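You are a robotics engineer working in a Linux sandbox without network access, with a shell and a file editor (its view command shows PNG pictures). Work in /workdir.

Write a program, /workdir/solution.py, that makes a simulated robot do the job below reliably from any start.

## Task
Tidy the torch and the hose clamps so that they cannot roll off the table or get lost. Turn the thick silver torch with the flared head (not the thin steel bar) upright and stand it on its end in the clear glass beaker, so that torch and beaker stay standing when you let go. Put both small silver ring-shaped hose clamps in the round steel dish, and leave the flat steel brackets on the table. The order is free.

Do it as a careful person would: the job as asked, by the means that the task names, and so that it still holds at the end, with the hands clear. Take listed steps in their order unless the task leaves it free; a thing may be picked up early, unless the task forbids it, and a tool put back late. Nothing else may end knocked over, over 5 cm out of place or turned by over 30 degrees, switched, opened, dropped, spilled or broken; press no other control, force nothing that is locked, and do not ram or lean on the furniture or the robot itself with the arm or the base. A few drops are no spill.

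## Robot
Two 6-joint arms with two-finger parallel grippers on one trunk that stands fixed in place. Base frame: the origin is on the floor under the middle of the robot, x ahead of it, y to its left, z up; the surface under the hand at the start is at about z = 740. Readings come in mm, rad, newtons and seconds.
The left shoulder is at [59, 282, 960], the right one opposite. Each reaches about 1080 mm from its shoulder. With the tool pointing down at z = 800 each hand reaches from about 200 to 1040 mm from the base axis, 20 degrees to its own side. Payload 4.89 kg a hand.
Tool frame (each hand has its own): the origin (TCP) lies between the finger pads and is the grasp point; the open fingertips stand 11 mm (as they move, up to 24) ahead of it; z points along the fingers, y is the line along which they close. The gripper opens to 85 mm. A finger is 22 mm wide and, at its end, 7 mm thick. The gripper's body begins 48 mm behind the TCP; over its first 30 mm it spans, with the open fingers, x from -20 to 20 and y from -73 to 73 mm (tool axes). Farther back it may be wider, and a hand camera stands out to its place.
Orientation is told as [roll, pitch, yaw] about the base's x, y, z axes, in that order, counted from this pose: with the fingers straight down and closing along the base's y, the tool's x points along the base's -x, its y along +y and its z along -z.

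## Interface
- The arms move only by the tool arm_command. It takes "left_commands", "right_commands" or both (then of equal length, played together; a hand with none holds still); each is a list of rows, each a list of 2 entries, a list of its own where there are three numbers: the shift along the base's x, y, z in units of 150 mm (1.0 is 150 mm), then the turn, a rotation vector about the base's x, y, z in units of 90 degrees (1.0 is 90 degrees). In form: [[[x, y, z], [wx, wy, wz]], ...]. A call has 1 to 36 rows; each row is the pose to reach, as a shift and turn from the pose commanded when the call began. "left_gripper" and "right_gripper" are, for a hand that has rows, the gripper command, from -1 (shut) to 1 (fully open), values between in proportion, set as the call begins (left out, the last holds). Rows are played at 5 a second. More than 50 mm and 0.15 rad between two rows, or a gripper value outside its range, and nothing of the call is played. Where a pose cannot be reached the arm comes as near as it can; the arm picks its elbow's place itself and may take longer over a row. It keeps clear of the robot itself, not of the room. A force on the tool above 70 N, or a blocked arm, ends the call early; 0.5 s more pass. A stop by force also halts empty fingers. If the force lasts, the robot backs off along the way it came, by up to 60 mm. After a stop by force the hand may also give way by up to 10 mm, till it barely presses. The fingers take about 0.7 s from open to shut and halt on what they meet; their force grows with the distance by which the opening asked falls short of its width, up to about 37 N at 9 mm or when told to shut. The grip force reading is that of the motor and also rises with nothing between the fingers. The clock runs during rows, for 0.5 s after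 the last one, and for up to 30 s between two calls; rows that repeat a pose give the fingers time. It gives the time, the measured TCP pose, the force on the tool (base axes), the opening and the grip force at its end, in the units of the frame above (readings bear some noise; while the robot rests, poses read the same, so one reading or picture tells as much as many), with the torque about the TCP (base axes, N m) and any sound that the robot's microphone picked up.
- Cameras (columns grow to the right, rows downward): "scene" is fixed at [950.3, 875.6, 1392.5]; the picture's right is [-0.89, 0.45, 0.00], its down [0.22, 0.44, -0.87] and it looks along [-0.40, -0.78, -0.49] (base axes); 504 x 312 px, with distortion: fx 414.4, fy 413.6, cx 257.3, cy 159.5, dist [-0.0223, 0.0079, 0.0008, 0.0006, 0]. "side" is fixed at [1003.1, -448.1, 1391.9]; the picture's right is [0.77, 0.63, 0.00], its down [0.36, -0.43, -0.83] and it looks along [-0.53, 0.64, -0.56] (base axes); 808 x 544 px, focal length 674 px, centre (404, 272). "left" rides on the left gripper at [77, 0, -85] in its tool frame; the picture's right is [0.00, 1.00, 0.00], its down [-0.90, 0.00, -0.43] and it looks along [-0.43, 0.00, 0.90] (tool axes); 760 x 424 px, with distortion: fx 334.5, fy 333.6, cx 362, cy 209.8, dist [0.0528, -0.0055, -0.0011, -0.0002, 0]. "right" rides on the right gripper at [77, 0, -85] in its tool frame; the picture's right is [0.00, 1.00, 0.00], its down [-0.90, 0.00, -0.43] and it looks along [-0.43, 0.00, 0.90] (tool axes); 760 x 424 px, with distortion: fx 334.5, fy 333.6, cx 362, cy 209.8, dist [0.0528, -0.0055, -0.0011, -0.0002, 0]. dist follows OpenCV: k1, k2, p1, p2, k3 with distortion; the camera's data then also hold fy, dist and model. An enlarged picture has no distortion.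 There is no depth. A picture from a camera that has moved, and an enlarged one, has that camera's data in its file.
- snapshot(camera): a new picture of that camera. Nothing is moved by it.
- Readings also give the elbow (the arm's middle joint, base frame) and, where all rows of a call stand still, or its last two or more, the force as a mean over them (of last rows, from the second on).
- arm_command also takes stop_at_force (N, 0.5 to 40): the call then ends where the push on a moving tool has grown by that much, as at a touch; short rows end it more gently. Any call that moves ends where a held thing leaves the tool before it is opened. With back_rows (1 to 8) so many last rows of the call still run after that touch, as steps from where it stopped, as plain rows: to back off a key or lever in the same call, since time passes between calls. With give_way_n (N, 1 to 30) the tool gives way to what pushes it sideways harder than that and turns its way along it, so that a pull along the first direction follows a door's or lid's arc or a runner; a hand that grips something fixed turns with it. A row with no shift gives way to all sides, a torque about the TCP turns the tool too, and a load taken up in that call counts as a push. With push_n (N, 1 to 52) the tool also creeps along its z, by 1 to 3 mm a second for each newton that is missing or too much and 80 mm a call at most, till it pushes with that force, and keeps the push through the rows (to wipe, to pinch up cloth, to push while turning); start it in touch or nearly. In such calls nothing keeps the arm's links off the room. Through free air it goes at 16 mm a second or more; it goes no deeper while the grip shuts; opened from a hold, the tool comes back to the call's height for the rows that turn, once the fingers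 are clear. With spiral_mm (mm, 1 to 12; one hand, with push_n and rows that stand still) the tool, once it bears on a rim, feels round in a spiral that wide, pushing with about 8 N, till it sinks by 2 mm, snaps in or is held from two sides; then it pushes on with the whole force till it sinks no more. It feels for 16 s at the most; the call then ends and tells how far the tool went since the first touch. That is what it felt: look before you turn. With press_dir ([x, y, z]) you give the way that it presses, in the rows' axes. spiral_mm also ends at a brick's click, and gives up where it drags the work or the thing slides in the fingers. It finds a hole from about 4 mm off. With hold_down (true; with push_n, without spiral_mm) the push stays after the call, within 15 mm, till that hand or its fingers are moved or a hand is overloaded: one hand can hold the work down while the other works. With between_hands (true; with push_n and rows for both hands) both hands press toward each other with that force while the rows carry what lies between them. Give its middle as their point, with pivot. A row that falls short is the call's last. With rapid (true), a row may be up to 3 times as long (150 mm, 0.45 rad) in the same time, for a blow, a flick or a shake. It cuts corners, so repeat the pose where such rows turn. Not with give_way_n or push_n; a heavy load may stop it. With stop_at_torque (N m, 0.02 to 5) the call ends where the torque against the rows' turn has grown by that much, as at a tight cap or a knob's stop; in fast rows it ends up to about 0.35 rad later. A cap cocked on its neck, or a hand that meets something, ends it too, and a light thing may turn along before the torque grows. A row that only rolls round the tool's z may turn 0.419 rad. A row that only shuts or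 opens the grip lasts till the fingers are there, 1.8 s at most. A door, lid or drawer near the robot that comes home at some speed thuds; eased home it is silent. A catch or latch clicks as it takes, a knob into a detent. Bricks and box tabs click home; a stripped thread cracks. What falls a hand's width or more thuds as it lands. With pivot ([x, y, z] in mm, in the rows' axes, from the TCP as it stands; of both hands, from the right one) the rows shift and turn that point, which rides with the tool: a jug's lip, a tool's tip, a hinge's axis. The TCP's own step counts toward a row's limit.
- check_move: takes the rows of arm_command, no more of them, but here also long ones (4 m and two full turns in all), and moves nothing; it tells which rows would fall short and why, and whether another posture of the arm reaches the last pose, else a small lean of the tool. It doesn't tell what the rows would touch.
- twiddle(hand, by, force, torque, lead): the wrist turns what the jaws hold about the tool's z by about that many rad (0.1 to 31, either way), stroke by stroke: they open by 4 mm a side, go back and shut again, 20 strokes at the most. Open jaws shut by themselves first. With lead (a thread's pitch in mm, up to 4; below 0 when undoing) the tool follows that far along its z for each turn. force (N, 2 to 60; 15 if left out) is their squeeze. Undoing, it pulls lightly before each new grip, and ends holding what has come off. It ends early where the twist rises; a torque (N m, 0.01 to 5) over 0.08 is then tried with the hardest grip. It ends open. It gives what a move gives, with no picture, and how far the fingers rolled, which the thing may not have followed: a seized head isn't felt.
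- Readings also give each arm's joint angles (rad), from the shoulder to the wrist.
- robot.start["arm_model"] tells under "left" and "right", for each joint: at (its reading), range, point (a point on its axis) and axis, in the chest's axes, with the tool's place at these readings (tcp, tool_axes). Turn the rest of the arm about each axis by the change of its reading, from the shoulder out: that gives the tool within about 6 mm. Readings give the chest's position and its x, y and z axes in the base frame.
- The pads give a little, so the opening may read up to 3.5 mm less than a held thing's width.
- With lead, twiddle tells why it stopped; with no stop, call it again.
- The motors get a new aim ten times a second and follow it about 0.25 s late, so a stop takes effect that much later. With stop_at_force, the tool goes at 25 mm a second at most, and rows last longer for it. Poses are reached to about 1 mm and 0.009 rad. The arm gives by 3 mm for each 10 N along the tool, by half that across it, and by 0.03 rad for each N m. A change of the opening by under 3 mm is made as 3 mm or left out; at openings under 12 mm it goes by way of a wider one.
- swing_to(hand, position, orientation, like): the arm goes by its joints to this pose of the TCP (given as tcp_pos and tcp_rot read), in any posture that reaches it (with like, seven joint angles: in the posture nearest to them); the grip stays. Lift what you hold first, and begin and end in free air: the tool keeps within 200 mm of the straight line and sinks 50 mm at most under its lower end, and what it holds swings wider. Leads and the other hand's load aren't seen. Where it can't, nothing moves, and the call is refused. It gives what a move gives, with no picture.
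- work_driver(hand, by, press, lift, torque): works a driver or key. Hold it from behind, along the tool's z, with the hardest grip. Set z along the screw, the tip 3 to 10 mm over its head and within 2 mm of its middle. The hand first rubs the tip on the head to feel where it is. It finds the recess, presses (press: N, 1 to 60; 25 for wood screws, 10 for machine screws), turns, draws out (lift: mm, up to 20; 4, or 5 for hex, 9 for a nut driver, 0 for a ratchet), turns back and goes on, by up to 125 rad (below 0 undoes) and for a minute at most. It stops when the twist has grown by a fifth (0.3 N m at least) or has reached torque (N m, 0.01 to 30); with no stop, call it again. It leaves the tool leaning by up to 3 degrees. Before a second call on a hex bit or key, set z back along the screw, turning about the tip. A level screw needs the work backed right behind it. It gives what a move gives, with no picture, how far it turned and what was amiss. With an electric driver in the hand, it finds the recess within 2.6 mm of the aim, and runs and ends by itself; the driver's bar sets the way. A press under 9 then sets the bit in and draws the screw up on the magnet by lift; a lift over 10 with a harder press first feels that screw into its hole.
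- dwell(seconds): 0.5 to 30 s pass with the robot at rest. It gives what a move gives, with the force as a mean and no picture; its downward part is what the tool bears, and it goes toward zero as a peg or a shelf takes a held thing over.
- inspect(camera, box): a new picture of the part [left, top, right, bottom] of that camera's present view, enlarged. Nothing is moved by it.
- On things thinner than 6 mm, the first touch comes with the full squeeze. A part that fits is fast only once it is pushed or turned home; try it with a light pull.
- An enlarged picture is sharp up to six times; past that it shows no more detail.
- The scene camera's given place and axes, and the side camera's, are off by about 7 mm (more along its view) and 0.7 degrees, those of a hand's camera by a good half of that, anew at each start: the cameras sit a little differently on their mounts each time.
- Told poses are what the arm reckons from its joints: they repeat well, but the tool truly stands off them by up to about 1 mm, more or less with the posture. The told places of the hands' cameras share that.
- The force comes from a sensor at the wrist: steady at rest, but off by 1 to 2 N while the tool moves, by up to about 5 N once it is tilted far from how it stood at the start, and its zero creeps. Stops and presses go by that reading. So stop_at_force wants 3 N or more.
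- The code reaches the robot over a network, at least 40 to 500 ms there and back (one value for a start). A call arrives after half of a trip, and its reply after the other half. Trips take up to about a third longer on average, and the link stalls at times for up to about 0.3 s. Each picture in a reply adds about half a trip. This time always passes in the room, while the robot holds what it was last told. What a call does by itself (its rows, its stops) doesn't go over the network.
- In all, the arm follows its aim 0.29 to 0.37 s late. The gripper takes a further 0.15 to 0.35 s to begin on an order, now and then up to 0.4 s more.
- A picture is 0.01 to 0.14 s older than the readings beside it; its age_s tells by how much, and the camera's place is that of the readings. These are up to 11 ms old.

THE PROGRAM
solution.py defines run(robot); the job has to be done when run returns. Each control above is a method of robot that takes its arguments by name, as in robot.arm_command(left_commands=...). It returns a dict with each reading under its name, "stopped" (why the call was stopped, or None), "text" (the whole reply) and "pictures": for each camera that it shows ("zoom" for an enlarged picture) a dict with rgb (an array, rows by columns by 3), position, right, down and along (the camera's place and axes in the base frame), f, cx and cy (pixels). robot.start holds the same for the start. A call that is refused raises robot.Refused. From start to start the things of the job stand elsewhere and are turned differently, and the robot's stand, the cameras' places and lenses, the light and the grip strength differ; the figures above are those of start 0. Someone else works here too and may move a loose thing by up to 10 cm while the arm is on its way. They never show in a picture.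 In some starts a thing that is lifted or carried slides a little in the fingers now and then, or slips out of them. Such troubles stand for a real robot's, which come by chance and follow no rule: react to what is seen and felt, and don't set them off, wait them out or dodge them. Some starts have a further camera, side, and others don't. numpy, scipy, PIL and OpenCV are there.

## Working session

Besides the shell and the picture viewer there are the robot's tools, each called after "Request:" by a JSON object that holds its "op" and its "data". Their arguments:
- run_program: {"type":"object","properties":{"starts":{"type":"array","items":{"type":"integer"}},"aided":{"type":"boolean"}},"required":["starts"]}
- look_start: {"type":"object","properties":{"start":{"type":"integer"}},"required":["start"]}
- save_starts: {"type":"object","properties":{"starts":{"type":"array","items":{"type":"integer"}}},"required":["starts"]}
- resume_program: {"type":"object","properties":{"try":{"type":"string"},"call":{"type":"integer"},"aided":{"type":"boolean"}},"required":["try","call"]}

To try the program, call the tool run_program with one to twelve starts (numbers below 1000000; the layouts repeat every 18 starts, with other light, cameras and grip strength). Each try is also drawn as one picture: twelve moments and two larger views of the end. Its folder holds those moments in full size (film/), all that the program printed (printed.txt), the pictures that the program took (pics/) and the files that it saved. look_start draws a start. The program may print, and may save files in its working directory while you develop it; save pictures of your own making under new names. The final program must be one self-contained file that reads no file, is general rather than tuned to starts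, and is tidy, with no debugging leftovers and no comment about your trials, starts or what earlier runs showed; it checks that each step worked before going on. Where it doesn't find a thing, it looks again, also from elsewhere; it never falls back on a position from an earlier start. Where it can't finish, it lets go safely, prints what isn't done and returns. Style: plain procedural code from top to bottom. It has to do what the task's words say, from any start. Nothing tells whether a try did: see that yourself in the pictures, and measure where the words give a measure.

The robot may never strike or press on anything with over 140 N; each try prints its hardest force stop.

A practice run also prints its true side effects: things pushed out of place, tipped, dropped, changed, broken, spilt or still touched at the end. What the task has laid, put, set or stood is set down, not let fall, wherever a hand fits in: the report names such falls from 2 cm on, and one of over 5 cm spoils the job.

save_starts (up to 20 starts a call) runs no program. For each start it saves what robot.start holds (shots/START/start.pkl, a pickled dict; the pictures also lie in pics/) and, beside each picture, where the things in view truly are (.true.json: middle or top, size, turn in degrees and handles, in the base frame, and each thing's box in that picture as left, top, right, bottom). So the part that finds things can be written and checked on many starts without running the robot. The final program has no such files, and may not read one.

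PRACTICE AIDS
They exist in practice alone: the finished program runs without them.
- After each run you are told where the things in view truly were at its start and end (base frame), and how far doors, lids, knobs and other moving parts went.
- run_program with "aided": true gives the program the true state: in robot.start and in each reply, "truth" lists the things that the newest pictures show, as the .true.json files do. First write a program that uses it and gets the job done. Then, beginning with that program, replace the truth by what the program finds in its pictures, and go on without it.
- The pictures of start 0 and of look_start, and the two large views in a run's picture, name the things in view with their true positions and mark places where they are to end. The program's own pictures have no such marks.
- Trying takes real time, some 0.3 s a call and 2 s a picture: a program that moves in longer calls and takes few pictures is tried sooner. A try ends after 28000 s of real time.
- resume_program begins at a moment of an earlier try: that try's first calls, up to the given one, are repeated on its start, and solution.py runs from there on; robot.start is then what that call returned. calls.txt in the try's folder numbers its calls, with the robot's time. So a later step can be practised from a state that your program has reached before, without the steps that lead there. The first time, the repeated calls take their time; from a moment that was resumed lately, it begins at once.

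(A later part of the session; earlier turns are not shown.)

Request:
{"op": "run_program", "data": {"starts": [50004,61007,72010,83013,94016,105019,216022,327025,438028,549031,660034,771037]}}

```text
start 50004: the program ran to its end; ended at 280 s after 122 calls; force stops 0; side effects: none; picture: runs/010_start50004/film.png
truly, at the start (base frame, mm): torch middle [410.0, 0.0, 762.0], turned -134.0 degrees; measuring beaker middle [591.0, 58.0, 787.0], turned -115.0 degrees; hose clamp middle [869.0, 204.0, 750.0], turned -90.0 degrees; parts dish middle [520.0, 365.0, 761.0], turned 143.0 degrees; hose clamp middle [899.0, 139.0, 750.0], turned -90.0 degrees; zip slider middle [758.0, 63.0, 765.0], slid to 0.0 (shut 0.0, open 197.0); extension bar middle [500.0, 162.0, 749.0], turned 0.0 degrees; handlebar display middle [733.0, 169.0, 767.0], turned -90.0 degrees; plus key middle [716.0, 196.0, 785.0], slid to -0.0 (shut 0.0, open 2.0); power key middle [703.0, 194.0, 771.0], slid to -0.0 (shut 0.0, open 2.0); minus key middle [690.0, 192.0, 757.0], slid to -0.0 (shut 0.0, open 2.0); case lid middle [868.0, -12.0, 780.0], turned to -0.0 degrees (shut 0.0, open 170.0); display lead middle [723.0, 289.0, 752.0]
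truly, at the end (base frame, mm): torch middle [590.0, 57.0, 826.0], turned 24.0 degrees; measuring beaker middle [591.0, 58.0, 787.0], turned -115.0 degrees; hose clamp middle [505.0, 337.0, 760.0], turned -95.0 degrees; parts dish middle [520.0, 365.0, 761.0], turned 143.0 degrees; hose clamp middle [527.0, 390.0, 760.0], turned -95.0 degrees; right clamp band middle [547.0, 391.0, 760.0], turned to 0.0 degrees (shut 0.0, open 15.0); left clamp band middle [525.0, 338.0, 760.0], turned to 0.0 degrees (shut 0.0, open 15.0)
truly, parts that move: zip slider slides from 0 (shut) to 197 (open) mm: 0 at the start, 0 to 0 on the way, 0 at the end; plus key slides from 0 (shut) to 2 (open) mm: -0 at the start, -0 to -0 on the way, -0 at the end; power key slides from 0 (shut) to 2 (open) mm: -0 at the start, -0 to -0 on the way, -0 at the end; minus key slides from 0 (shut) to 2 (open) mm: -0 at the start, -0 to -0 on the way, -0 at the end; case lid turns from 0 (shut) to 170 (open) degrees: -0 at the start, -0 to -0 on the way, -0 at the end; throttle grip turns from 0 (shut) to 65 (open) degrees: -0 at the start, -0 to -0 on the way, -0 at the end; left clamp screw turns from 0 (shut) to 360 (open) degrees: 0 at the start, 0 to 0.3 on the way, 0.3 at the end; left clamp band turns from 0 (shut) to 15 (open) degrees: -0 at the start, -0 to -0 on the way, 0 at the end
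Done: both hose clamps lie in the dish and the torch stands in the beaker.

start 61007: the program ran to its end; ended at 259 s after 125 calls; force stops 0; side effects: none; picture: runs/010_start61007/film.png
truly, at the start (base frame, mm): torch middle [597.0, -91.0, 762.0], turned 30.0 degrees; measuring beaker middle [610.0, -238.0, 787.0], turned 11.0 degrees; hose clamp middle [869.0, 304.0, 750.0], turned -90.0 degrees; parts dish middle [410.0, 348.0, 761.0], turned 82.0 degrees; hose clamp middle [899.0, 239.0, 750.0], turned -90.0 degrees; plus key middle [716.0, 296.0, 785.0], slid to -0.0 (shut 0.0, open 2.0); power key middle [703.0, 294.0, 771.0], slid to -0.0 (shut 0.0, open 2.0); minus key middle [690.0, 292.0, 757.0], slid to -0.0 (shut 0.0, open 2.0); handlebar display middle [733.0, 269.0, 767.0], turned -90.0 degrees; extension bar middle [500.0, 207.0, 749.0], turned 0.0 degrees; display lead middle [723.0, 389.0, 752.0]; zip slider middle [758.0, 163.0, 765.0], slid to 0.0 (shut 0.0, open 197.0); throttle grip middle [805.0, 381.0, 760.0], turned to -0.0 degrees (shut 0.0, open 65.0); left clamp screw middle [863.0, 285.0, 750.0], turned to 0.0 degrees (shut 0.0, open 360.0); torque arm middle [878.0, 315.0, 742.0], turned -90.0 degrees; twist throttle middle [880.0, 385.0, 761.0], turned -78.0 degrees
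truly, at the end (base frame, mm): torch middle [612.0, -239.0, 826.0], turned -95.0 degrees; measuring beaker middle [610.0, -238.0, 787.0], turned 11.0 degrees; hose clamp middle [394.0, 321.0, 760.0], turned -99.0 degrees; parts dish middle [410.0, 348.0, 761.0], turned 82.0 degrees; hose clamp middle [416.0, 373.0, 760.0], turned -91.0 degrees; right clamp band middle [436.0, 375.0, 760.0], turned to 0.0 degrees (shut 0.0, open 15.0); right clamp screw middle [409.0, 354.0, 760.0], turned to 0.4 degrees (shut 0.0, open 360.0); left clamp band middle [415.0, 321.0, 760.0], turned to 0.0 degrees (shut 0.0, open 15.0); left clamp screw middle [385.0, 304.0, 760.0], turned to 0.4 degrees (shut 0.0, open 360.0); extension bar middle [500.0, 207.0, 749.0], turned 0.0 degrees
truly, parts that move: plus key slides from 0 (shut) to 2 (open) mm: -0 at the start, -0 to -0 on the way, -0 at the end; power key slides from 0 (shut) to 2 (open) mm: -0 at the start, -0 to -0 on the way, -0 at the end; minus key slides from 0 (shut) to 2 (open) mm: -0 at the start, -0 to -0 on the way, -0 at the end; zip slider slides from 0 (shut) to 197 (open) mm: 0 at the start, 0 to 0 on the way, 0 at the end; throttle grip turns from 0 (shut) to 65 (open) degrees: -0 at the start, -0 to -0 on the way, -0 at the end; left clamp screw turns from 0 (shut) to 360 (open) degrees: 0 at the start, 0 to 0.4 on the way, 0.4 at the end; case lid turns from 0 (shut) to 170 (open) degrees: -0 at the start, -0 to -0 on the way, -0 at the end; left clamp band turns from 0 (shut) to 15 (open) degrees: -0 at the start, -0 to -0 on the way, 0 at the end
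Done: both hose clamps lie in the dish and the torch stands in the beaker.

start 72010: the program ran to its end; ended at 242 s after 126 calls; force stops 0; side effects: none; picture: runs/010_start72010/film.png
truly, at the start (base frame, mm): torch middle [638.0, 48.0, 762.0], turned 106.0 degrees; measuring beaker middle [475.0, -132.0, 787.0], turned 88.0 degrees; hose clamp middle [869.0, 254.0, 750.0], turned -90.0 degrees; parts dish middle [512.0, 407.0, 761.0], turned -36.0 degrees; hose clamp middle [899.0, 189.0, 750.0], turned -90.0 degrees; extension bar middle [500.0, 140.0, 749.0], turned 0.0 degrees; plus key middle [716.0, 246.0, 785.0], slid to -0.0 (shut 0.0, open 2.0); zip slider middle [758.0, 113.0, 765.0], slid to 0.0 (shut 0.0, open 197.0); power key middle [703.0, 244.0, 771.0], slid to -0.0 (shut 0.0, open 2.0)
truly, at the end (base frame, mm): torch middle [474.0, -131.0, 826.0], turned -86.0 degrees; measuring beaker middle [475.0, -132.0, 787.0], turned 88.0 degrees; hose clamp middle [498.0, 378.0, 760.0], turned -96.0 degrees; parts dish middle [512.0, 407.0, 761.0], turned -36.0 degrees; hose clamp middle [512.0, 432.0, 760.0], turned -91.0 degrees; right clamp screw middle [505.0, 414.0, 760.0], turned to 0.4 degrees (shut 0.0, open 360.0); right clamp band middle [533.0, 435.0, 760.0], turned to 0.0 degrees (shut 0.0, open 15.0); left clamp screw middle [489.0, 360.0, 760.0], turned to 0.4 degrees (shut 0.0, open 360.0); left clamp band middle [518.0, 379.0, 760.0], turned to 0.0 degrees (shut 0.0, open 15.0)
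truly, parts that move: plus key slides from 0 (shut) to 2 (open) mm: -0 at the start, -0 to -0 on the way, -0 at the end; zip slider slides from 0 (shut) to 197 (open) mm: 0 at the start, 0 to 0 on the way, 0 at the end; power key slides from 0 (shut) to 2 (open) mm: -0 at the start, -0 to -0 on the way, -0 at the end; minus key slides from 0 (shut) to 2 (open) mm: -0 at the start, -0 to -0 on the way, -0 at the end; throttle grip turns from 0 (shut) to 65 (open) degrees: -0 at the start, -0 to -0 on the way, -0 at the end; left clamp screw turns from 0 (shut) to 360 (open) degrees: 0 at the start, 0 to 0.4 on the way, 0.4 at the end; left clamp band turns from 0 (shut) to 15 (open) degrees: -0 at the start, -0 to -0 on the way, 0 at the end; right clamp screw turns from 0 (shut) to 360 (open) degrees: -0 at the start, -0 to 0.4 on the way, 0.4 at the end
Done: both hose clamps lie in the dish and the torch stands in the beaker.

start 83013: the program ran to its end; ended at 260 s after 127 calls; force stops 0; side effects: none; picture: runs/010_start83013/film.png
truly, at the start (base frame, mm): torch middle [484.0, -193.0, 762.0], turned -75.0 degrees; measuring beaker middle [410.0, -368.0, 787.0], turned -16.0 degrees; hose clamp middle [819.0, 254.0, 750.0], turned -90.0 degrees; parts dish middle [395.0, 137.0, 761.0], turned 133.0 degrees; hose clamp middle [849.0, 189.0, 750.0], turned -90.0 degrees; plus key middle [666.0, 246.0, 785.0], slid to -0.0 (shut 0.0, open 2.0); power key middle [653.0, 244.0, 771.0], slid to -0.0 (shut 0.0, open 2.0); minus key middle [640.0, 242.0, 757.0], slid to -0.0 (shut 0.0, open 2.0); handlebar display middle [683.0, 219.0, 767.0], turned -90.0 degrees; display lead middle [673.0, 339.0, 752.0]; zip slider middle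 [708.0, 113.0, 765.0], slid to 0.0 (shut 0.0, open 197.0); throttle grip middle [755.0, 331.0, 760.0], turned to -0.0 degrees (shut 0.0, open 65.0); left clamp screw middle [813.0, 235.0, 750.0], turned to 0.0 degrees (shut 0.0, open 360.0); torque arm middle [828.0, 265.0, 742.0], turned -90.0 degrees; twist throttle middle [830.0, 335.0, 761.0], turned -78.0 degrees; extension bar middle [450.0, -9.0, 749.0], turned 0.0 degrees
truly, at the end (base frame, mm): torch middle [413.0, -366.0, 826.0], turned 99.0 degrees; measuring beaker middle [410.0, -368.0, 787.0], turned -16.0 degrees; hose clamp middle [374.0, 114.0, 760.0], turned -116.0 degrees; parts dish middle [395.0, 137.0, 761.0], turned 133.0 degrees; hose clamp middle [401.0, 160.0, 760.0], turned -91.0 degrees; display lead middle [673.0, 339.0, 752.0]; plus key middle [666.0, 246.0, 785.0], slid to -0.0 (shut 0.0, open 2.0); power key middle [653.0, 244.0, 771.0], slid to -0.0 (shut 0.0, open 2.0)
truly, parts that move: plus key slides from 0 (shut) to 2 (open) mm: -0 at the start, -0 to -0 on the way, -0 at the end; power key slides from 0 (shut) to 2 (open) mm: -0 at the start, -0 to -0 on the way, -0 at the end; minus key slides from 0 (shut) to 2 (open) mm: -0 at the start, -0 to -0 on the way, -0 at the end; zip slider slides from 0 (shut) to 197 (open) mm: 0 at the start, 0 to 0 on the way, 0 at the end; throttle grip turns from 0 (shut) to 65 (open) degrees: -0 at the start, -0 to -0 on the way, -0 at the end; left clamp screw turns from 0 (shut) to 360 (open) degrees: 0 at the start, 0 to 0.3 on the way, 0.3 at the end; left clamp band turns from 0 (shut) to 15 (open) degrees: -0 at the start, -0 to -0 on the way, 0 at the end; right clamp screw turns from 0 (shut) to 360 (open) degrees: -0 at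 the start, -0 to 0.3 on the way, 0.3 at the end
Done: both hose clamps lie in the dish and the torch stands in the beaker.

start 94016: the program ran to its end; ended at 487 s after 235 calls; force stops 0; side effects: none; picture: runs/010_start94016/film.png
truly, at the start (base frame, mm): torch middle [494.0, -77.0, 762.0], turned 37.0 degrees; measuring beaker middle [408.0, -215.0, 787.0], turned -54.0 degrees; hose clamp middle [869.0, 254.0, 750.0], turned -90.0 degrees; parts dish middle [508.0, 373.0, 761.0], turned 157.0 degrees; hose clamp middle [899.0, 189.0, 750.0], turned -90.0 degrees; plus key middle [716.0, 246.0, 785.0], slid to -0.0 (shut 0.0, open 2.0); power key middle [703.0, 244.0, 771.0], slid to -0.0 (shut 0.0, open 2.0); minus key middle [690.0, 242.0, 757.0], slid to -0.0 (shut 0.0, open 2.0); extension bar middle [435.0, 90.0, 749.0], turned 0.0 degrees; handlebar display middle [733.0, 219.0, 767.0], turned -90.0 degrees; display lead middle [723.0, 339.0, 752.0]
truly, at the end (base frame, mm): torch middle [410.0, -219.0, 826.0], turned 129.0 degrees; measuring beaker middle [408.0, -215.0, 787.0], turned -54.0 degrees; hose clamp middle [493.0, 344.0, 760.0], turned -95.0 degrees; parts dish middle [508.0, 373.0, 761.0], turned 157.0 degrees; hose clamp middle [507.0, 398.0, 760.0], turned -91.0 degrees; right clamp screw middle [500.0, 380.0, 760.0], turned to 0.4 degrees (shut 0.0, open 360.0); right clamp band middle [527.0, 401.0, 760.0], turned to 0.0 degrees (shut 0.0, open 15.0); left clamp band middle [513.0, 345.0, 760.0], turned to 0.0 degrees (shut 0.0, open 15.0); left clamp screw middle [484.0, 326.0, 760.0], turned to 0.4 degrees (shut 0.0, open 360.0)
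truly, parts that move: plus key slides from 0 (shut) to 2 (open) mm: -0 at the start, -0 to -0 on the way, -0 at the end; power key slides from 0 (shut) to 2 (open) mm: -0 at the start, -0 to -0 on the way, -0 at the end; minus key slides from 0 (shut) to 2 (open) mm: -0 at the start, -0 to -0 on the way, -0 at the end; zip slider slides from 0 (shut) to 197 (open) mm: 0 at the start, 0 to 0 on the way, 0 at the end; throttle grip turns from 0 (shut) to 65 (open) degrees: -0 at the start, -0 to -0 on the way, -0 at the end; left clamp screw turns from 0 (shut) to 360 (open) degrees: 0 at the start, 0 to 0.4 on the way, 0.4 at the end; left clamp band turns from 0 (shut) to 15 (open) degrees: -0 at the start, -0 to -0 on the way, 0 at the end; right clamp screw turns from 0 (shut) to 360 (open) degrees: -0 at the start, -0 to 0.4 on the way, 0.4 at the end
Done: both hose clamps lie in the dish and the torch stands in the beaker.

start 105019: the program ran to its end; ended at 243 s after 130 calls; force stops 0; side effects: none; picture: runs/010_start105019/film.png
truly, at the start (base frame, mm): torch middle [554.0, 76.0, 762.0], turned 171.0 degrees; measuring beaker middle [542.0, -58.0, 787.0], turned -32.0 degrees; hose clamp middle [819.0, 304.0, 750.0], turned -90.0 degrees; parts dish middle [468.0, 648.0, 761.0], turned 110.0 degrees; hose clamp middle [849.0, 239.0, 750.0], turned -90.0 degrees; zip slider middle [708.0, 163.0, 765.0], slid to 0.0 (shut 0.0, open 197.0); case lid middle [818.0, 88.0, 780.0], turned to -0.0 degrees (shut 0.0, open 170.0); display lead middle [673.0, 389.0, 752.0]; zip case middle [818.0, 88.0, 754.0], turned -78.0 degrees; plus key middle [666.0, 296.0, 785.0], slid to -0.0 (shut 0.0, open 2.0); throttle grip middle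 [755.0, 381.0, 760.0], turned to -0.0 degrees (shut 0.0, open 65.0); display plug middle [675.0, 746.0, 744.0], turned 180.0 degrees; handlebar display middle [683.0, 269.0, 767.0], turned -90.0 degrees; power key middle [653.0, 294.0, 771.0], slid to -0.0 (shut 0.0, open 2.0)
truly, at the end (base frame, mm): torch middle [544.0, -60.0, 826.0], turned -6.0 degrees; measuring beaker middle [542.0, -58.0, 787.0], turned -32.0 degrees; hose clamp middle [453.0, 619.0, 760.0], turned -99.0 degrees; parts dish middle [468.0, 648.0, 761.0], turned 110.0 degrees; hose clamp middle [474.0, 671.0, 760.0], turned -90.0 degrees; left clamp screw middle [443.0, 602.0, 760.0], turned to 0.3 degrees (shut 0.0, open 360.0); left clamp band middle [473.0, 619.0, 760.0], turned to 0.0 degrees (shut 0.0, open 15.0); right clamp screw middle [468.0, 653.0, 760.0], turned to 0.4 degrees (shut 0.0, open 360.0); extension bar middle [450.0, 293.0, 749.0], turned 0.0 degrees; right clamp band middle [494.0, 675.0, 760.0], turned to 0.0 degrees (shut 0.0, open 15.0); plus key middle [666.0, 296.0, 785.0], slid to -0.0 (shut 0.0, open 2.0); display lead middle [673.0, 389.0, 752.0]; power key middle [653.0, 294.0, 771.0], slid to -0.0 (shut 0.0, open 2.0); minus key middle [640.0, 292.0, 757.0], slid to -0.0 (shut 0.0, open 2.0)
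truly, parts that move: zip slider slides from 0 (shut) to 197 (open) mm: 0 at the start, 0 to 0 on the way, 0 at the end; case lid turns from 0 (shut) to 170 (open) degrees: -0 at the start, -0 to -0 on the way, -0 at the end; plus key slides from 0 (shut) to 2 (open) mm: -0 at the start, -0 to -0 on the way, -0 at the end; throttle grip turns from 0 (shut) to 65 (open) degrees: -0 at the start, -0 to -0 on the way, -0 at the end; power key slides from 0 (shut) to 2 (open) mm: -0 at the start, -0 to -0 on the way, -0 at the end; minus key slides from 0 (shut) to 2 (open) mm: -0 at the start, -0 to -0 on the way, -0 at the end; left clamp screw turns from 0 (shut) to 360 (open) degrees: 0 at the start, 0 to 0.3 on the way, 0.3 at the end; left clamp band turns from 0 (shut) to 15 (open) degrees: -0 at the start, -0 to -0 on the way, 0 at the end
Done: both hose clamps lie in the dish and the torch stands in the beaker.

start 216022: the program ran to its end; ended at 279 s after 146 calls; force stops 0; side effects: none; picture: runs/010_start216022/film.png
truly, at the start (base frame, mm): torch middle [590.0, -206.0, 762.0], turned 87.0 degrees; measuring beaker middle [434.0, -528.0, 787.0], turned 7.0 degrees; hose clamp middle [919.0, 204.0, 750.0], turned -90.0 degrees; parts dish middle [530.0, 185.0, 761.0], turned 107.0 degrees; hose clamp middle [949.0, 139.0, 750.0], turned -90.0 degrees; plus key middle [766.0, 196.0, 785.0], slid to -0.0 (shut 0.0, open 2.0); power key middle [753.0, 194.0, 771.0], slid to -0.0 (shut 0.0, open 2.0); minus key middle [740.0, 192.0, 757.0], slid to -0.0 (shut 0.0, open 2.0); handlebar display middle [783.0, 169.0, 767.0], turned -90.0 degrees; extension bar middle [550.0, -6.0, 749.0], turned 0.0 degrees; display lead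 middle [773.0, 289.0, 752.0]; zip slider middle [808.0, 63.0, 765.0], slid to 0.0 (shut 0.0, open 197.0); throttle grip middle [855.0, 281.0, 760.0], turned to -0.0 degrees (shut 0.0, open 65.0); cut-off brake middle [818.0, -458.0, 756.0], turned -90.0 degrees
truly, at the end (base frame, mm): torch middle [435.0, -528.0, 826.0], turned -81.0 degrees; measuring beaker middle [434.0, -528.0, 787.0], turned 7.0 degrees; hose clamp middle [518.0, 206.0, 760.0], turned -46.0 degrees; parts dish middle [530.0, 185.0, 761.0], turned 107.0 degrees; hose clamp middle [530.0, 160.0, 760.0], turned -96.0 degrees; left clamp band middle [531.0, 222.0, 760.0], turned to 0.0 degrees (shut 0.0, open 15.0); left clamp screw middle [526.0, 188.0, 760.0], turned to 0.3 degrees (shut 0.0, open 360.0)
truly, parts that move: plus key slides from 0 (shut) to 2 (open) mm: -0 at the start, -0 to -0 on the way, -0 at the end; power key slides from 0 (shut) to 2 (open) mm: -0 at the start, -0 to -0 on the way, -0 at the end; minus key slides from 0 (shut) to 2 (open) mm: -0 at the start, -0 to -0 on the way, -0 at the end; zip slider slides from 0 (shut) to 197 (open) mm: 0 at the start, 0 to 0 on the way, 0 at the end; throttle grip turns from 0 (shut) to 65 (open) degrees: -0 at the start, -0 to -0 on the way, -0 at the end; left clamp band turns from 0 (shut) to 15 (open) degrees: -0 at the start, -0 to -0 on the way, 0 at the end; left clamp screw turns from 0 (shut) to 360 (open) degrees: 0 at the start, 0 to 0.3 on the way, 0.3 at the end; cut-off lever turns from 0 (shut) to 26 (open) degrees: -0 at the start, -0 to -0 on the way, -0 at the end
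Done: both hose clamps lie in the dish and the torch stands in the beaker.

start 327025: the program ran to its end; ended at 288 s after 134 calls; force stops 0; side effects: none; picture: runs/010_start327025/film.png
truly, at the start (base frame, mm): torch middle [603.0, -420.0, 762.0], turned -103.0 degrees; measuring beaker middle [522.0, -611.0, 787.0], turned 43.0 degrees; hose clamp middle [869.0, 204.0, 750.0], turned -90.0 degrees; parts dish middle [480.0, 222.0, 761.0], turned 20.0 degrees; hose clamp middle [899.0, 139.0, 750.0], turned -90.0 degrees; plus key middle [716.0, 196.0, 785.0], slid to -0.0 (shut 0.0, open 2.0); power key middle [703.0, 194.0, 771.0], slid to -0.0 (shut 0.0, open 2.0); minus key middle [690.0, 192.0, 757.0], slid to -0.0 (shut 0.0, open 2.0); handlebar display middle [733.0, 169.0, 767.0], turned -90.0 degrees; cut-off brake middle [768.0, -458.0, 756.0], turned -90.0 degrees; zip slider middle [758.0, 63.0, 765.0], slid to 0.0 (shut 0.0, open 197.0); extension bar middle [500.0, -130.0, 749.0], turned 0.0 degrees; display lead middle [723.0, 289.0, 752.0]
truly, at the end (base frame, mm): torch middle [522.0, -613.0, 826.0], turned 85.0 degrees; measuring beaker middle [522.0, -611.0, 787.0], turned 43.0 degrees; hose clamp middle [465.0, 195.0, 760.0], turned -95.0 degrees; parts dish middle [480.0, 222.0, 761.0], turned 20.0 degrees; hose clamp middle [487.0, 246.0, 760.0], turned -96.0 degrees; right clamp band middle [508.0, 248.0, 760.0], turned to 0.0 degrees (shut 0.0, open 15.0); right clamp screw middle [479.0, 229.0, 760.0], turned to 0.3 degrees (shut 0.0, open 360.0); left clamp band middle [485.0, 196.0, 760.0], turned to 0.0 degrees (shut 0.0, open 15.0); left clamp screw middle [457.0, 177.0, 760.0], turned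 to 0.3 degrees (shut 0.0, open 360.0)
truly, parts that move: plus key slides from 0 (shut) to 2 (open) mm: -0 at the start, -0 to -0 on the way, -0 at the end; power key slides from 0 (shut) to 2 (open) mm: -0 at the start, -0 to -0 on the way, -0 at the end; minus key slides from 0 (shut) to 2 (open) mm: -0 at the start, -0 to -0 on the way, -0 at the end; zip slider slides from 0 (shut) to 197 (open) mm: 0 at the start, 0 to 0 on the way, 0 at the end; throttle grip turns from 0 (shut) to 65 (open) degrees: -0 at the start, -0 to -0 on the way, -0 at the end; left clamp screw turns from 0 (shut) to 360 (open) degrees: 0 at the start, 0 to 0.3 on the way, 0.3 at the end; left clamp band turns from 0 (shut) to 15 (open) degrees: -0 at the start, -0 to -0 on the way, 0 at the end; cut-off lever turns from 0 (shut) to 26 (open) degrees: -0 at the start, -0 to -0 on the way, -0 at the end
Done: both hose clamps lie in the dish and the torch stands in the beaker.

start 438028: the program ran to its end; ended at 256 s after 126 calls; force stops 0; side effects: none; picture: runs/010_start438028/film.png
truly, at the start (base frame, mm): torch middle [411.0, 62.0, 762.0], turned 104.0 degrees; measuring beaker middle [470.0, -231.0, 787.0], turned 117.0 degrees; hose clamp middle [819.0, 254.0, 750.0], turned -90.0 degrees; parts dish middle [365.0, 427.0, 761.0], turned 11.0 degrees; hose clamp middle [849.0, 189.0, 750.0], turned -90.0 degrees; zip slider middle [708.0, 113.0, 765.0], slid to 0.0 (shut 0.0, open 197.0); display lead middle [673.0, 339.0, 752.0]; display plug middle [675.0, 696.0, 744.0], turned 180.0 degrees; case lid middle [818.0, 38.0, 780.0], turned to -0.0 degrees (shut 0.0, open 170.0); throttle lead middle [814.0, 552.0, 744.0]; throttle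 grip middle [755.0, 331.0, 760.0], turned to -0.0 degrees (shut 0.0, open 65.0); plus key middle [666.0, 246.0, 785.0], slid to -0.0 (shut 0.0, open 2.0); handlebar display middle [683.0, 219.0, 767.0], turned -90.0 degrees; power key middle [653.0, 244.0, 771.0], slid to -0.0 (shut 0.0, open 2.0); minus key middle [640.0, 242.0, 757.0], slid to -0.0 (shut 0.0, open 2.0); zip case middle [818.0, 38.0, 754.0], turned -78.0 degrees
truly, at the end (base frame, mm): torch middle [469.0, -229.0, 826.0], turned -82.0 degrees; measuring beaker middle [470.0, -231.0, 787.0], turned 117.0 degrees; hose clamp middle [358.0, 397.0, 760.0], turned -84.0 degrees; parts dish middle [365.0, 427.0, 761.0], turned 11.0 degrees; hose clamp middle [365.0, 454.0, 760.0], turned -90.0 degrees; right clamp band middle [385.0, 457.0, 760.0], turned to 0.0 degrees (shut 0.0, open 15.0); right clamp screw middle [358.0, 435.0, 760.0], turned to 0.4 degrees (shut 0.0, open 360.0); left clamp band middle [377.0, 402.0, 760.0], turned to 0.0 degrees (shut 0.0, open 15.0); left clamp screw middle [353.0, 378.0, 760.0], turned to 0.3 degrees (shut 0.0, open 360.0); extension bar middle [450.0, 201.0, 749.0], turned 0.0 degrees; display lead middle [673.0, 339.0, 752.0]; plus key middle [666.0, 246.0, 785.0], slid to -0.0 (shut 0.0, open 2.0)
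truly, parts that move: zip slider slides from 0 (shut) to 197 (open) mm: 0 at the start, 0 to 0 on the way, 0 at the end; case lid turns from 0 (shut) to 170 (open) degrees: -0 at the start, -0 to -0 on the way, -0 at the end; throttle grip turns from 0 (shut) to 65 (open) degrees: -0 at the start, -0 to -0 on the way, -0 at the end; plus key slides from 0 (shut) to 2 (open) mm: -0 at the start, -0 to -0 on the way, -0 at the end; power key slides from 0 (shut) to 2 (open) mm: -0 at the start, -0 to -0 on the way, -0 at the end; minus key slides from 0 (shut) to 2 (open) mm: -0 at the start, -0 to -0 on the way, -0 at the end; left clamp screw turns from 0 (shut) to 360 (open) degrees: 0 at the start, 0 to 0.3 on the way, 0.3 at the end; left clamp band turns from 0 (shut) to 15 (open) degrees: -0 at the start, -0 to -0 on the way, 0 at the end
Done: both hose clamps lie in the dish and the torch stands in the beaker.

start 549031: the program ran to its end; ended at 257 s after 130 calls; force stops 0; side effects: none; picture: runs/010_start549031/film.png
truly, at the start (base frame, mm): torch middle [623.0, -160.0, 762.0], turned 114.0 degrees; measuring beaker middle [449.0, -227.0, 787.0], turned -145.0 degrees; hose clamp middle [869.0, 304.0, 750.0], turned -90.0 degrees; parts dish middle [499.0, 412.0, 761.0], turned 13.0 degrees; hose clamp middle [899.0, 239.0, 750.0], turned -90.0 degrees; plus key middle [716.0, 296.0, 785.0], slid to -0.0 (shut 0.0, open 2.0); power key middle [703.0, 294.0, 771.0], slid to -0.0 (shut 0.0, open 2.0); minus key middle [690.0, 292.0, 757.0], slid to -0.0 (shut 0.0, open 2.0); display lead middle [723.0, 389.0, 752.0]; handlebar display middle [733.0, 269.0, 767.0], turned -90.0 degrees; extension bar middle [440.0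, 140.0, 749.0], turned 0.0 degrees; throttle grip middle [805.0, 381.0, 760.0], turned to -0.0 degrees (shut 0.0, open 65.0)
truly, at the end (base frame, mm): torch middle [448.0, -227.0, 826.0], turned -82.0 degrees; measuring beaker middle [449.0, -227.0, 787.0], turned -145.0 degrees; hose clamp middle [484.0, 384.0, 760.0], turned -100.0 degrees; parts dish middle [499.0, 412.0, 761.0], turned 13.0 degrees; hose clamp middle [506.0, 436.0, 760.0], turned -91.0 degrees; right clamp screw middle [499.0, 417.0, 760.0], turned to 0.3 degrees (shut 0.0, open 360.0); right clamp band middle [526.0, 439.0, 760.0], turned to 0.0 degrees (shut 0.0, open 15.0); left clamp screw middle [474.0, 366.0, 760.0], turned to 0.3 degrees (shut 0.0, open 360.0); left clamp band middle [504.0, 383.0, 760.0], turned to 0.0 degrees (shut 0.0, open 15.0)
truly, parts that move: plus key slides from 0 (shut) to 2 (open) mm: -0 at the start, -0 to -0 on the way, -0 at the end; power key slides from 0 (shut) to 2 (open) mm: -0 at the start, -0 to -0 on the way, -0 at the end; minus key slides from 0 (shut) to 2 (open) mm: -0 at the start, -0 to -0 on the way, -0 at the end; throttle grip turns from 0 (shut) to 65 (open) degrees: -0 at the start, -0 to -0 on the way, -0 at the end; zip slider slides from 0 (shut) to 197 (open) mm: 0 at the start, 0 to 0 on the way, 0 at the end; left clamp screw turns from 0 (shut) to 360 (open) degrees: 0 at the start, 0 to 0.3 on the way, 0.3 at the end; case lid turns from 0 (shut) to 170 (open) degrees: -0 at the start, -0 to -0 on the way, -0 at the end; left clamp band turns from 0 (shut) to 15 (open) degrees: -0 at the start, -0 to -0 on the way, 0 at the end
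Done: both hose clamps lie in the dish and the torch stands in the beaker.

start 660034: the program ran to its end; ended at 301 s after 153 calls; force stops 0; side effects: none; picture: runs/010_start660034/film.png
truly, at the start (base frame, mm): torch middle [638.0, 48.0, 762.0], turned 106.0 degrees; measuring beaker middle [475.0, -132.0, 787.0], turned 88.0 degrees; hose clamp middle [869.0, 254.0, 750.0], turned -90.0 degrees; parts dish middle [512.0, 407.0, 761.0], turned -36.0 degrees; hose clamp middle [899.0, 189.0, 750.0], turned -90.0 degrees; plus key middle [716.0, 246.0, 785.0], slid to -0.0 (shut 0.0, open 2.0); power key middle [703.0, 244.0, 771.0], slid to -0.0 (shut 0.0, open 2.0); display lead middle [723.0, 339.0, 752.0]; minus key middle [690.0, 243.0, 757.0], slid to -0.0 (shut 0.0, open 2.0); handlebar display middle [733.0, 219.0, 767.0], turned -90.0 degrees; extension bar middle [500.0, 140.0, 749.0], turned 0.0 degrees; throttle grip middle [804.0, 331.0, 760.0], turned to -0.0 degrees (shut 0.0, open 65.0)
truly, at the end (base frame, mm): torch middle [474.0, -131.0, 826.0], turned -81.0 degrees; measuring beaker middle [475.0, -132.0, 787.0], turned 88.0 degrees; hose clamp middle [491.0, 382.0, 760.0], turned -90.0 degrees; parts dish middle [512.0, 407.0, 761.0], turned -36.0 degrees; hose clamp middle [518.0, 429.0, 760.0], turned -92.0 degrees; right clamp screw middle [510.0, 411.0, 760.0], turned to 0.3 degrees (shut 0.0, open 360.0); right clamp band middle [538.0, 431.0, 760.0], turned to 0.0 degrees (shut 0.0, open 15.0); left clamp band middle [511.0, 385.0, 760.0], turned to 0.0 degrees (shut 0.0, open 15.0); left clamp screw middle [484.0, 363.0, 760.0], turned to 0.4 degrees (shut 0.0, open 360.0)
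truly, parts that move: plus key slides from 0 (shut) to 2 (open) mm: -0 at the start, -0 to -0 on the way, -0 at the end; power key slides from 0 (shut) to 2 (open) mm: -0 at the start, -0 to -0 on the way, -0 at the end; minus key slides from 0 (shut) to 2 (open) mm: -0 at the start, -0 to -0 on the way, -0 at the end; throttle grip turns from 0 (shut) to 65 (open) degrees: -0 at the start, -0 to -0 on the way, -0 at the end; zip slider slides from 0 (shut) to 197 (open) mm: 0 at the start, 0 to 0 on the way, 0 at the end; left clamp screw turns from 0 (shut) to 360 (open) degrees: 0 at the start, 0 to 0.4 on the way, 0.4 at the end; left clamp band turns from 0 (shut) to 15 (open) degrees: -0 at the start, -0 to -0 on the way, 0 at the end; right clamp screw turns from 0 (shut) to 360 (open) degrees: -0 at the start, -0 to 0.3 on the way, 0.3 at the end
Done: both hose clamps lie in the dish and the torch stands in the beaker.

start 771037: the program ran to its end; ended at 267 s after 140 calls; force stops 0; side effects: none; picture: runs/010_start771037/film.png
truly, at the start (base frame, mm): torch middle [554.0, 76.0, 762.0], turned 171.0 degrees; measuring beaker middle [542.0, -58.0, 787.0], turned -32.0 degrees; hose clamp middle [819.0, 304.0, 750.0], turned -90.0 degrees; parts dish middle [468.0, 648.0, 761.0], turned 110.0 degrees; hose clamp middle [849.0, 239.0, 750.0], turned -90.0 degrees; extension bar middle [450.0, 293.0, 749.0], turned 0.0 degrees; plus key middle [666.0, 296.0, 785.0], slid to -0.0 (shut 0.0, open 2.0); power key middle [653.0, 294.0, 771.0], slid to -0.0 (shut 0.0, open 2.0); minus key middle [640.0, 292.0, 757.0], slid to -0.0 (shut 0.0, open 2.0); display lead middle [673.0, 389.0, 752.0]; handlebar display middle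 [683.0, 269.0, 767.0], turned -90.0 degrees
truly, at the end (base frame, mm): torch middle [546.0, -58.0, 826.0], turned -39.0 degrees; measuring beaker middle [542.0, -58.0, 787.0], turned -32.0 degrees; hose clamp middle [454.0, 622.0, 760.0], turned -102.0 degrees; parts dish middle [468.0, 648.0, 761.0], turned 110.0 degrees; hose clamp middle [475.0, 672.0, 760.0], turned -91.0 degrees; left clamp screw middle [444.0, 605.0, 760.0], turned to 0.3 degrees (shut 0.0, open 360.0); left clamp band middle [475.0, 621.0, 760.0], turned to 0.0 degrees (shut 0.0, open 15.0); right clamp screw middle [468.0, 653.0, 760.0], turned to 0.4 degrees (shut 0.0, open 360.0); extension bar middle [450.0, 293.0, 749.0], turned 0.0 degrees; right clamp band middle [495.0, 674.0, 760.0], turned to 0.0 degrees (shut 0.0, open 15.0); plus key middle [666.0, 296.0, 785.0], slid to -0.0 (shut 0.0, open 2.0); display lead middle [673.0, 389.0, 752.0]; power key middle [653.0, 294.0, 771.0], slid to -0.0 (shut 0.0, open 2.0); minus key middle [640.0, 292.0, 757.0], slid to -0.0 (shut 0.0, open 2.0)
truly, parts that move: plus key slides from 0 (shut) to 2 (open) mm: -0 at the start, -0 to -0 on the way, -0 at the end; power key slides from 0 (shut) to 2 (open) mm: -0 at the start, -0 to -0 on the way, -0 at the end; minus key slides from 0 (shut) to 2 (open) mm: -0 at the start, -0 to -0 on the way, -0 at the end; zip slider slides from 0 (shut) to 197 (open) mm: 0 at the start, 0 to 0 on the way, 0 at the end; throttle grip turns from 0 (shut) to 65 (open) degrees: -0 at the start, -0 to -0 on the way, -0 at the end; left clamp screw turns from 0 (shut) to 360 (open) degrees: 0 at the start, 0 to 0.3 on the way, 0.3 at the end; case lid turns from 0 (shut) to 170 (open) degrees: -0 at the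 start, -0 to -0 on the way, -0 at the end; left clamp band turns from 0 (shut) to 15 (open) degrees: -0 at the start, -0 to -0 on the way, 0 at the end
Done: both hose clamps lie in the dish and the torch stands in the beaker.
```

```bash
cd /workdir; cmp solution.py final_v1.py && echo same; ls runs | tail -15; ls runs/010_start94016; for d in runs/010_*; do echo "$d $(wc -l < $d/calls.txt)"; done; head -30 runs/010_start94016/calls.txt | cut -c1-220
```

```text
same
009_start2
009_start3
009_start7
010_start105019
010_start216022
010_start327025
010_start438028
010_start50004
010_start549031
010_start61007
010_start660034
010_start72010
010_start771037
010_start83013
010_start94016
calls.txt
film
film.png
pics
printed.txt
solution.py
runs/010_start105019 130
runs/010_start216022 146
runs/010_start327025 134
runs/010_start438028 126
runs/010_start50004 122
runs/010_start549031 130
runs/010_start61007 125
runs/010_start660034 153
runs/010_start72010 126
runs/010_start771037 140
runs/010_start83013 127
runs/010_start94016 235
1 3.0 s arm_command
2 5.0 s arm_command
3 5.2 s inspect
4 9.1 s arm_command
5 9.3 s inspect
6 13.2 s arm_command
7 13.4 s inspect
8 17.3 s arm_command
9 17.5 s inspect
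10 22.4 s arm_command
11 22.5 s inspect
12 25.1 s arm_command
13 25.2 s inspect
14 29.1 s arm_command
15 31.4 s arm_command
16 31.5 s inspect
17 35.5 s arm_command
18 35.6 s inspect
19 39.6 s arm_command
20 39.7 s inspect
21 43.6 s arm_command
22 43.8 s inspect
23 48.8 s arm_command
24 48.9 s inspect
25 51.5 s arm_command
26 51.6 s inspect
27 62.0 s arm_command
28 62.2 s inspect
29 62.5 s inspect
30 65.5 s arm_command
```

View /workdir/runs/010_start94016/film.png

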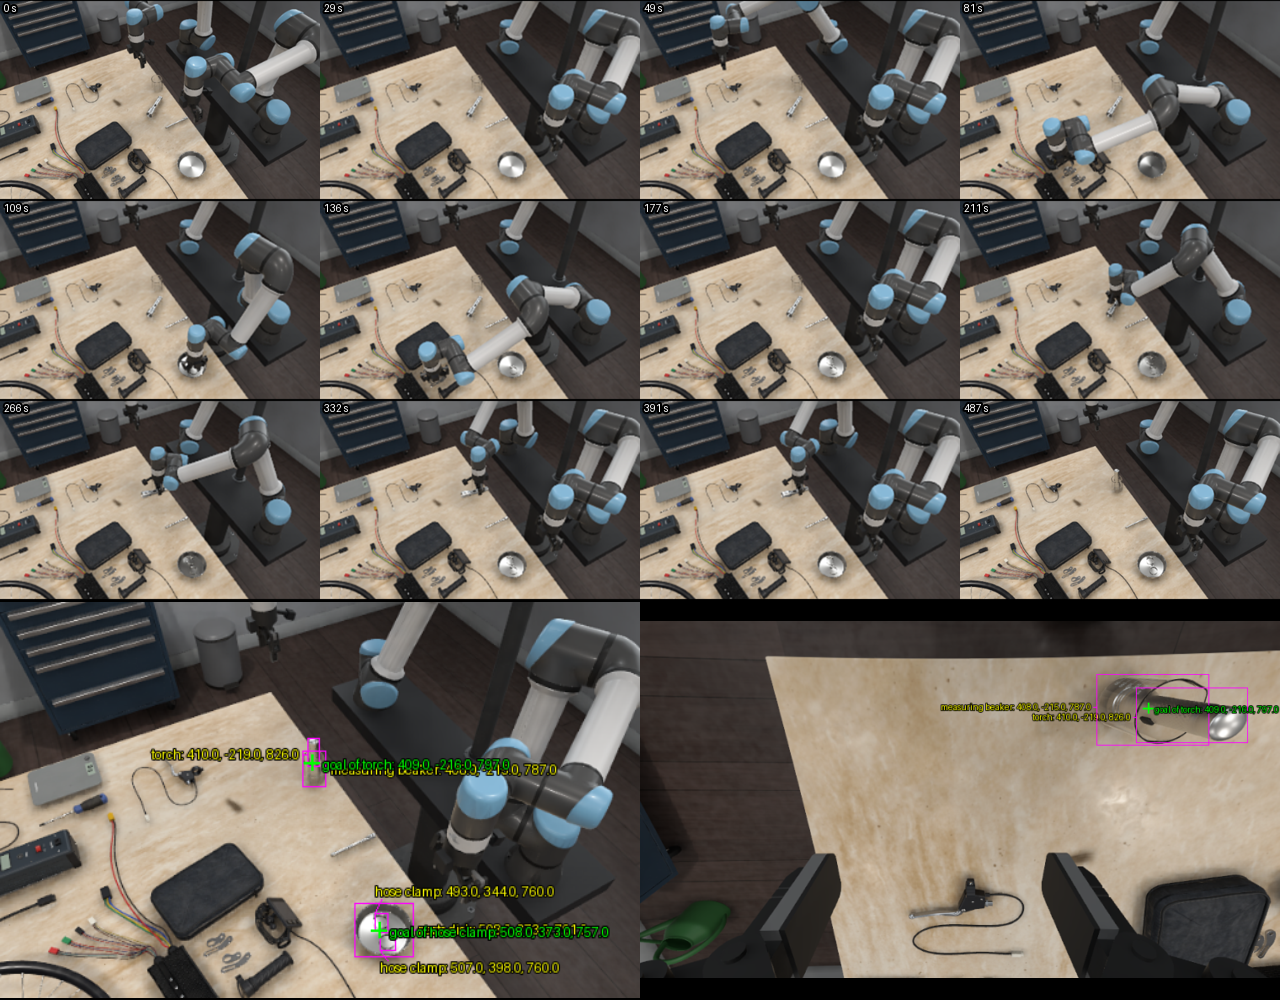

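```bash
cd /workdir; for d in runs/010_*; do echo "== $d"; cat $d/printed.txt | cut -c1-250; done; echo; sed -n 95,235p runs/010_start94016/calls.txt | awk '{printf "%s:%s:%s  ", $1,$2,$4} END{print ""}'; ls runs/010_start94016/pics | wc -l;  ls runs/010_start94016/pics | tail -20
```

```text
== runs/010_start105019
Done: both hose clamps lie in the dish and the torch stands in the beaker.
== runs/010_start216022
Done: both hose clamps lie in the dish and the torch stands in the beaker.
== runs/010_start327025
Done: both hose clamps lie in the dish and the torch stands in the beaker.
== runs/010_start438028
Done: both hose clamps lie in the dish and the torch stands in the beaker.
== runs/010_start50004
Done: both hose clamps lie in the dish and the torch stands in the beaker.
== runs/010_start549031
Done: both hose clamps lie in the dish and the torch stands in the beaker.
== runs/010_start61007
Done: both hose clamps lie in the dish and the torch stands in the beaker.
== runs/010_start660034
Done: both hose clamps lie in the dish and the torch stands in the beaker.
== runs/010_start72010
Done: both hose clamps lie in the dish and the torch stands in the beaker.
== runs/010_start771037
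Done: both hose clamps lie in the dish and the torch stands in the beaker.
== runs/010_start83013
Done: both hose clamps lie in the dish and the torch stands in the beaker.
== runs/010_start94016
Done: both hose clamps lie in the dish and the torch stands in the beaker.

95:183.5:inspect  96:186.5:arm_command  97:186.7:inspect  98:190.3:arm_command  99:194.3:arm_command  100:198.2:arm_command  101:198.3:inspect  102:203.4:arm_command  103:203.7:inspect  104:207.4:arm_command  105:207.5:inspect  106:210.8:arm_command  107:212.8:arm_command  108:215.7:arm_command  109:217.9:arm_command  110:222.0:arm_command  111:225.8:arm_command  112:228.7:arm_command  113:228.8:inspect  114:229.1:inspect  115:231.9:arm_command  116:232.1:inspect  117:232.6:inspect  118:235.6:arm_command  119:235.8:inspect  120:239.4:arm_command  121:243.4:arm_command  122:247.3:arm_command  123:247.4:inspect  124:252.7:arm_command  125:252.8:inspect  126:256.7:arm_command  127:256.9:inspect  128:260.2:arm_command  129:263.2:arm_command  130:266.4:arm_command  131:268.5:arm_command  132:272.1:arm_command  133:274.8:arm_command  134:277.5:arm_command  135:280.7:arm_command  136:285.4:arm_command  137:290.0:arm_command  138:292.9:arm_command  139:293.0:inspect  140:293.3:inspect  141:295.9:arm_command  142:296.1:inspect  143:296.5:inspect  144:297.2:check_move  145:297.4:check_move  146:297.7:check_move  147:301.4:arm_command  148:301.6:check_move  149:301.8:check_move  150:302.1:check_move  151:305.5:arm_command  152:305.7:inspect  153:310.2:arm_command  154:314.5:arm_command  155:314.6:inspect  156:319.7:arm_command  157:319.9:inspect  158:323.7:arm_command  159:323.9:inspect  160:327.2:arm_command  161:330.2:arm_command  162:331.6:arm_command  163:333.7:arm_command  164:337.3:arm_command  165:339.7:arm_command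  166:342.4:arm_command  167:345.6:arm_command  168:350.1:arm_command  169:354.3:arm_command  170:354.5:inspect  171:354.7:inspect  172:357.4:arm_command  173:357.5:inspect  174:357.9:inspect  175:358.6:check_move  176:358.8:check_move  177:359.1:check_move  178:362.8:arm_command  179:363.0:check_move  180:363.2:check_move  181:363.5:check_move  182:366.9:arm_command  183:367.1:inspect  184:371.6:arm_command  185:375.9:arm_command  186:376.0:inspect  187:381.1:arm_command  188:381.2:inspect  189:384.9:arm_command  190:385.1:inspect  191:388.3:arm_command  192:391.3:arm_command  193:392.8:arm_command  194:394.8:arm_command  195:398.6:arm_command  196:401.2:arm_command  197:403.8:arm_command  198:407.1:arm_command  199:411.5:arm_command  200:415.7:arm_command  201:415.9:inspect  202:416.2:inspect  203:418.8:arm_command  204:419.0:inspect  205:419.4:inspect  206:420.0:check_move  207:424.4:arm_command  208:428.9:arm_command  209:429.1:inspect  210:432.3:arm_command  211:432.4:inspect  212:436.3:arm_command  213:436.4:inspect  214:439.7:arm_command  215:442.7:arm_command  216:442.9:inspect  217:444.8:check_move  218:448.6:arm_command  219:452.5:arm_command  220:452.6:inspect  221:454.4:inspect  222:457.6:arm_command  223:457.8:inspect  224:460.4:arm_command  225:464.5:arm_command  226:464.6:inspect  227:468.2:arm_command  228:470.9:arm_command  229:473.8:arm_command  230:476.8:arm_command  231:478.8:arm_command  232:479.0:inspect  233:479.4:inspect  234:483.4:arm_command  235:487.1:arm_command  
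172
246_zoom.json
246_zoom.png
248_zoom.json
248_zoom.png
250_zoom.json
250_zoom.png
254_zoom.json
254_zoom.png
258_zoom.json
258_zoom.png
259_zoom.json
259_zoom.png
261_zoom.json
261_zoom.png
265_zoom.json
265_zoom.png
271_zoom.json
271_zoom.png
272_zoom.json
272_zoom.png
```

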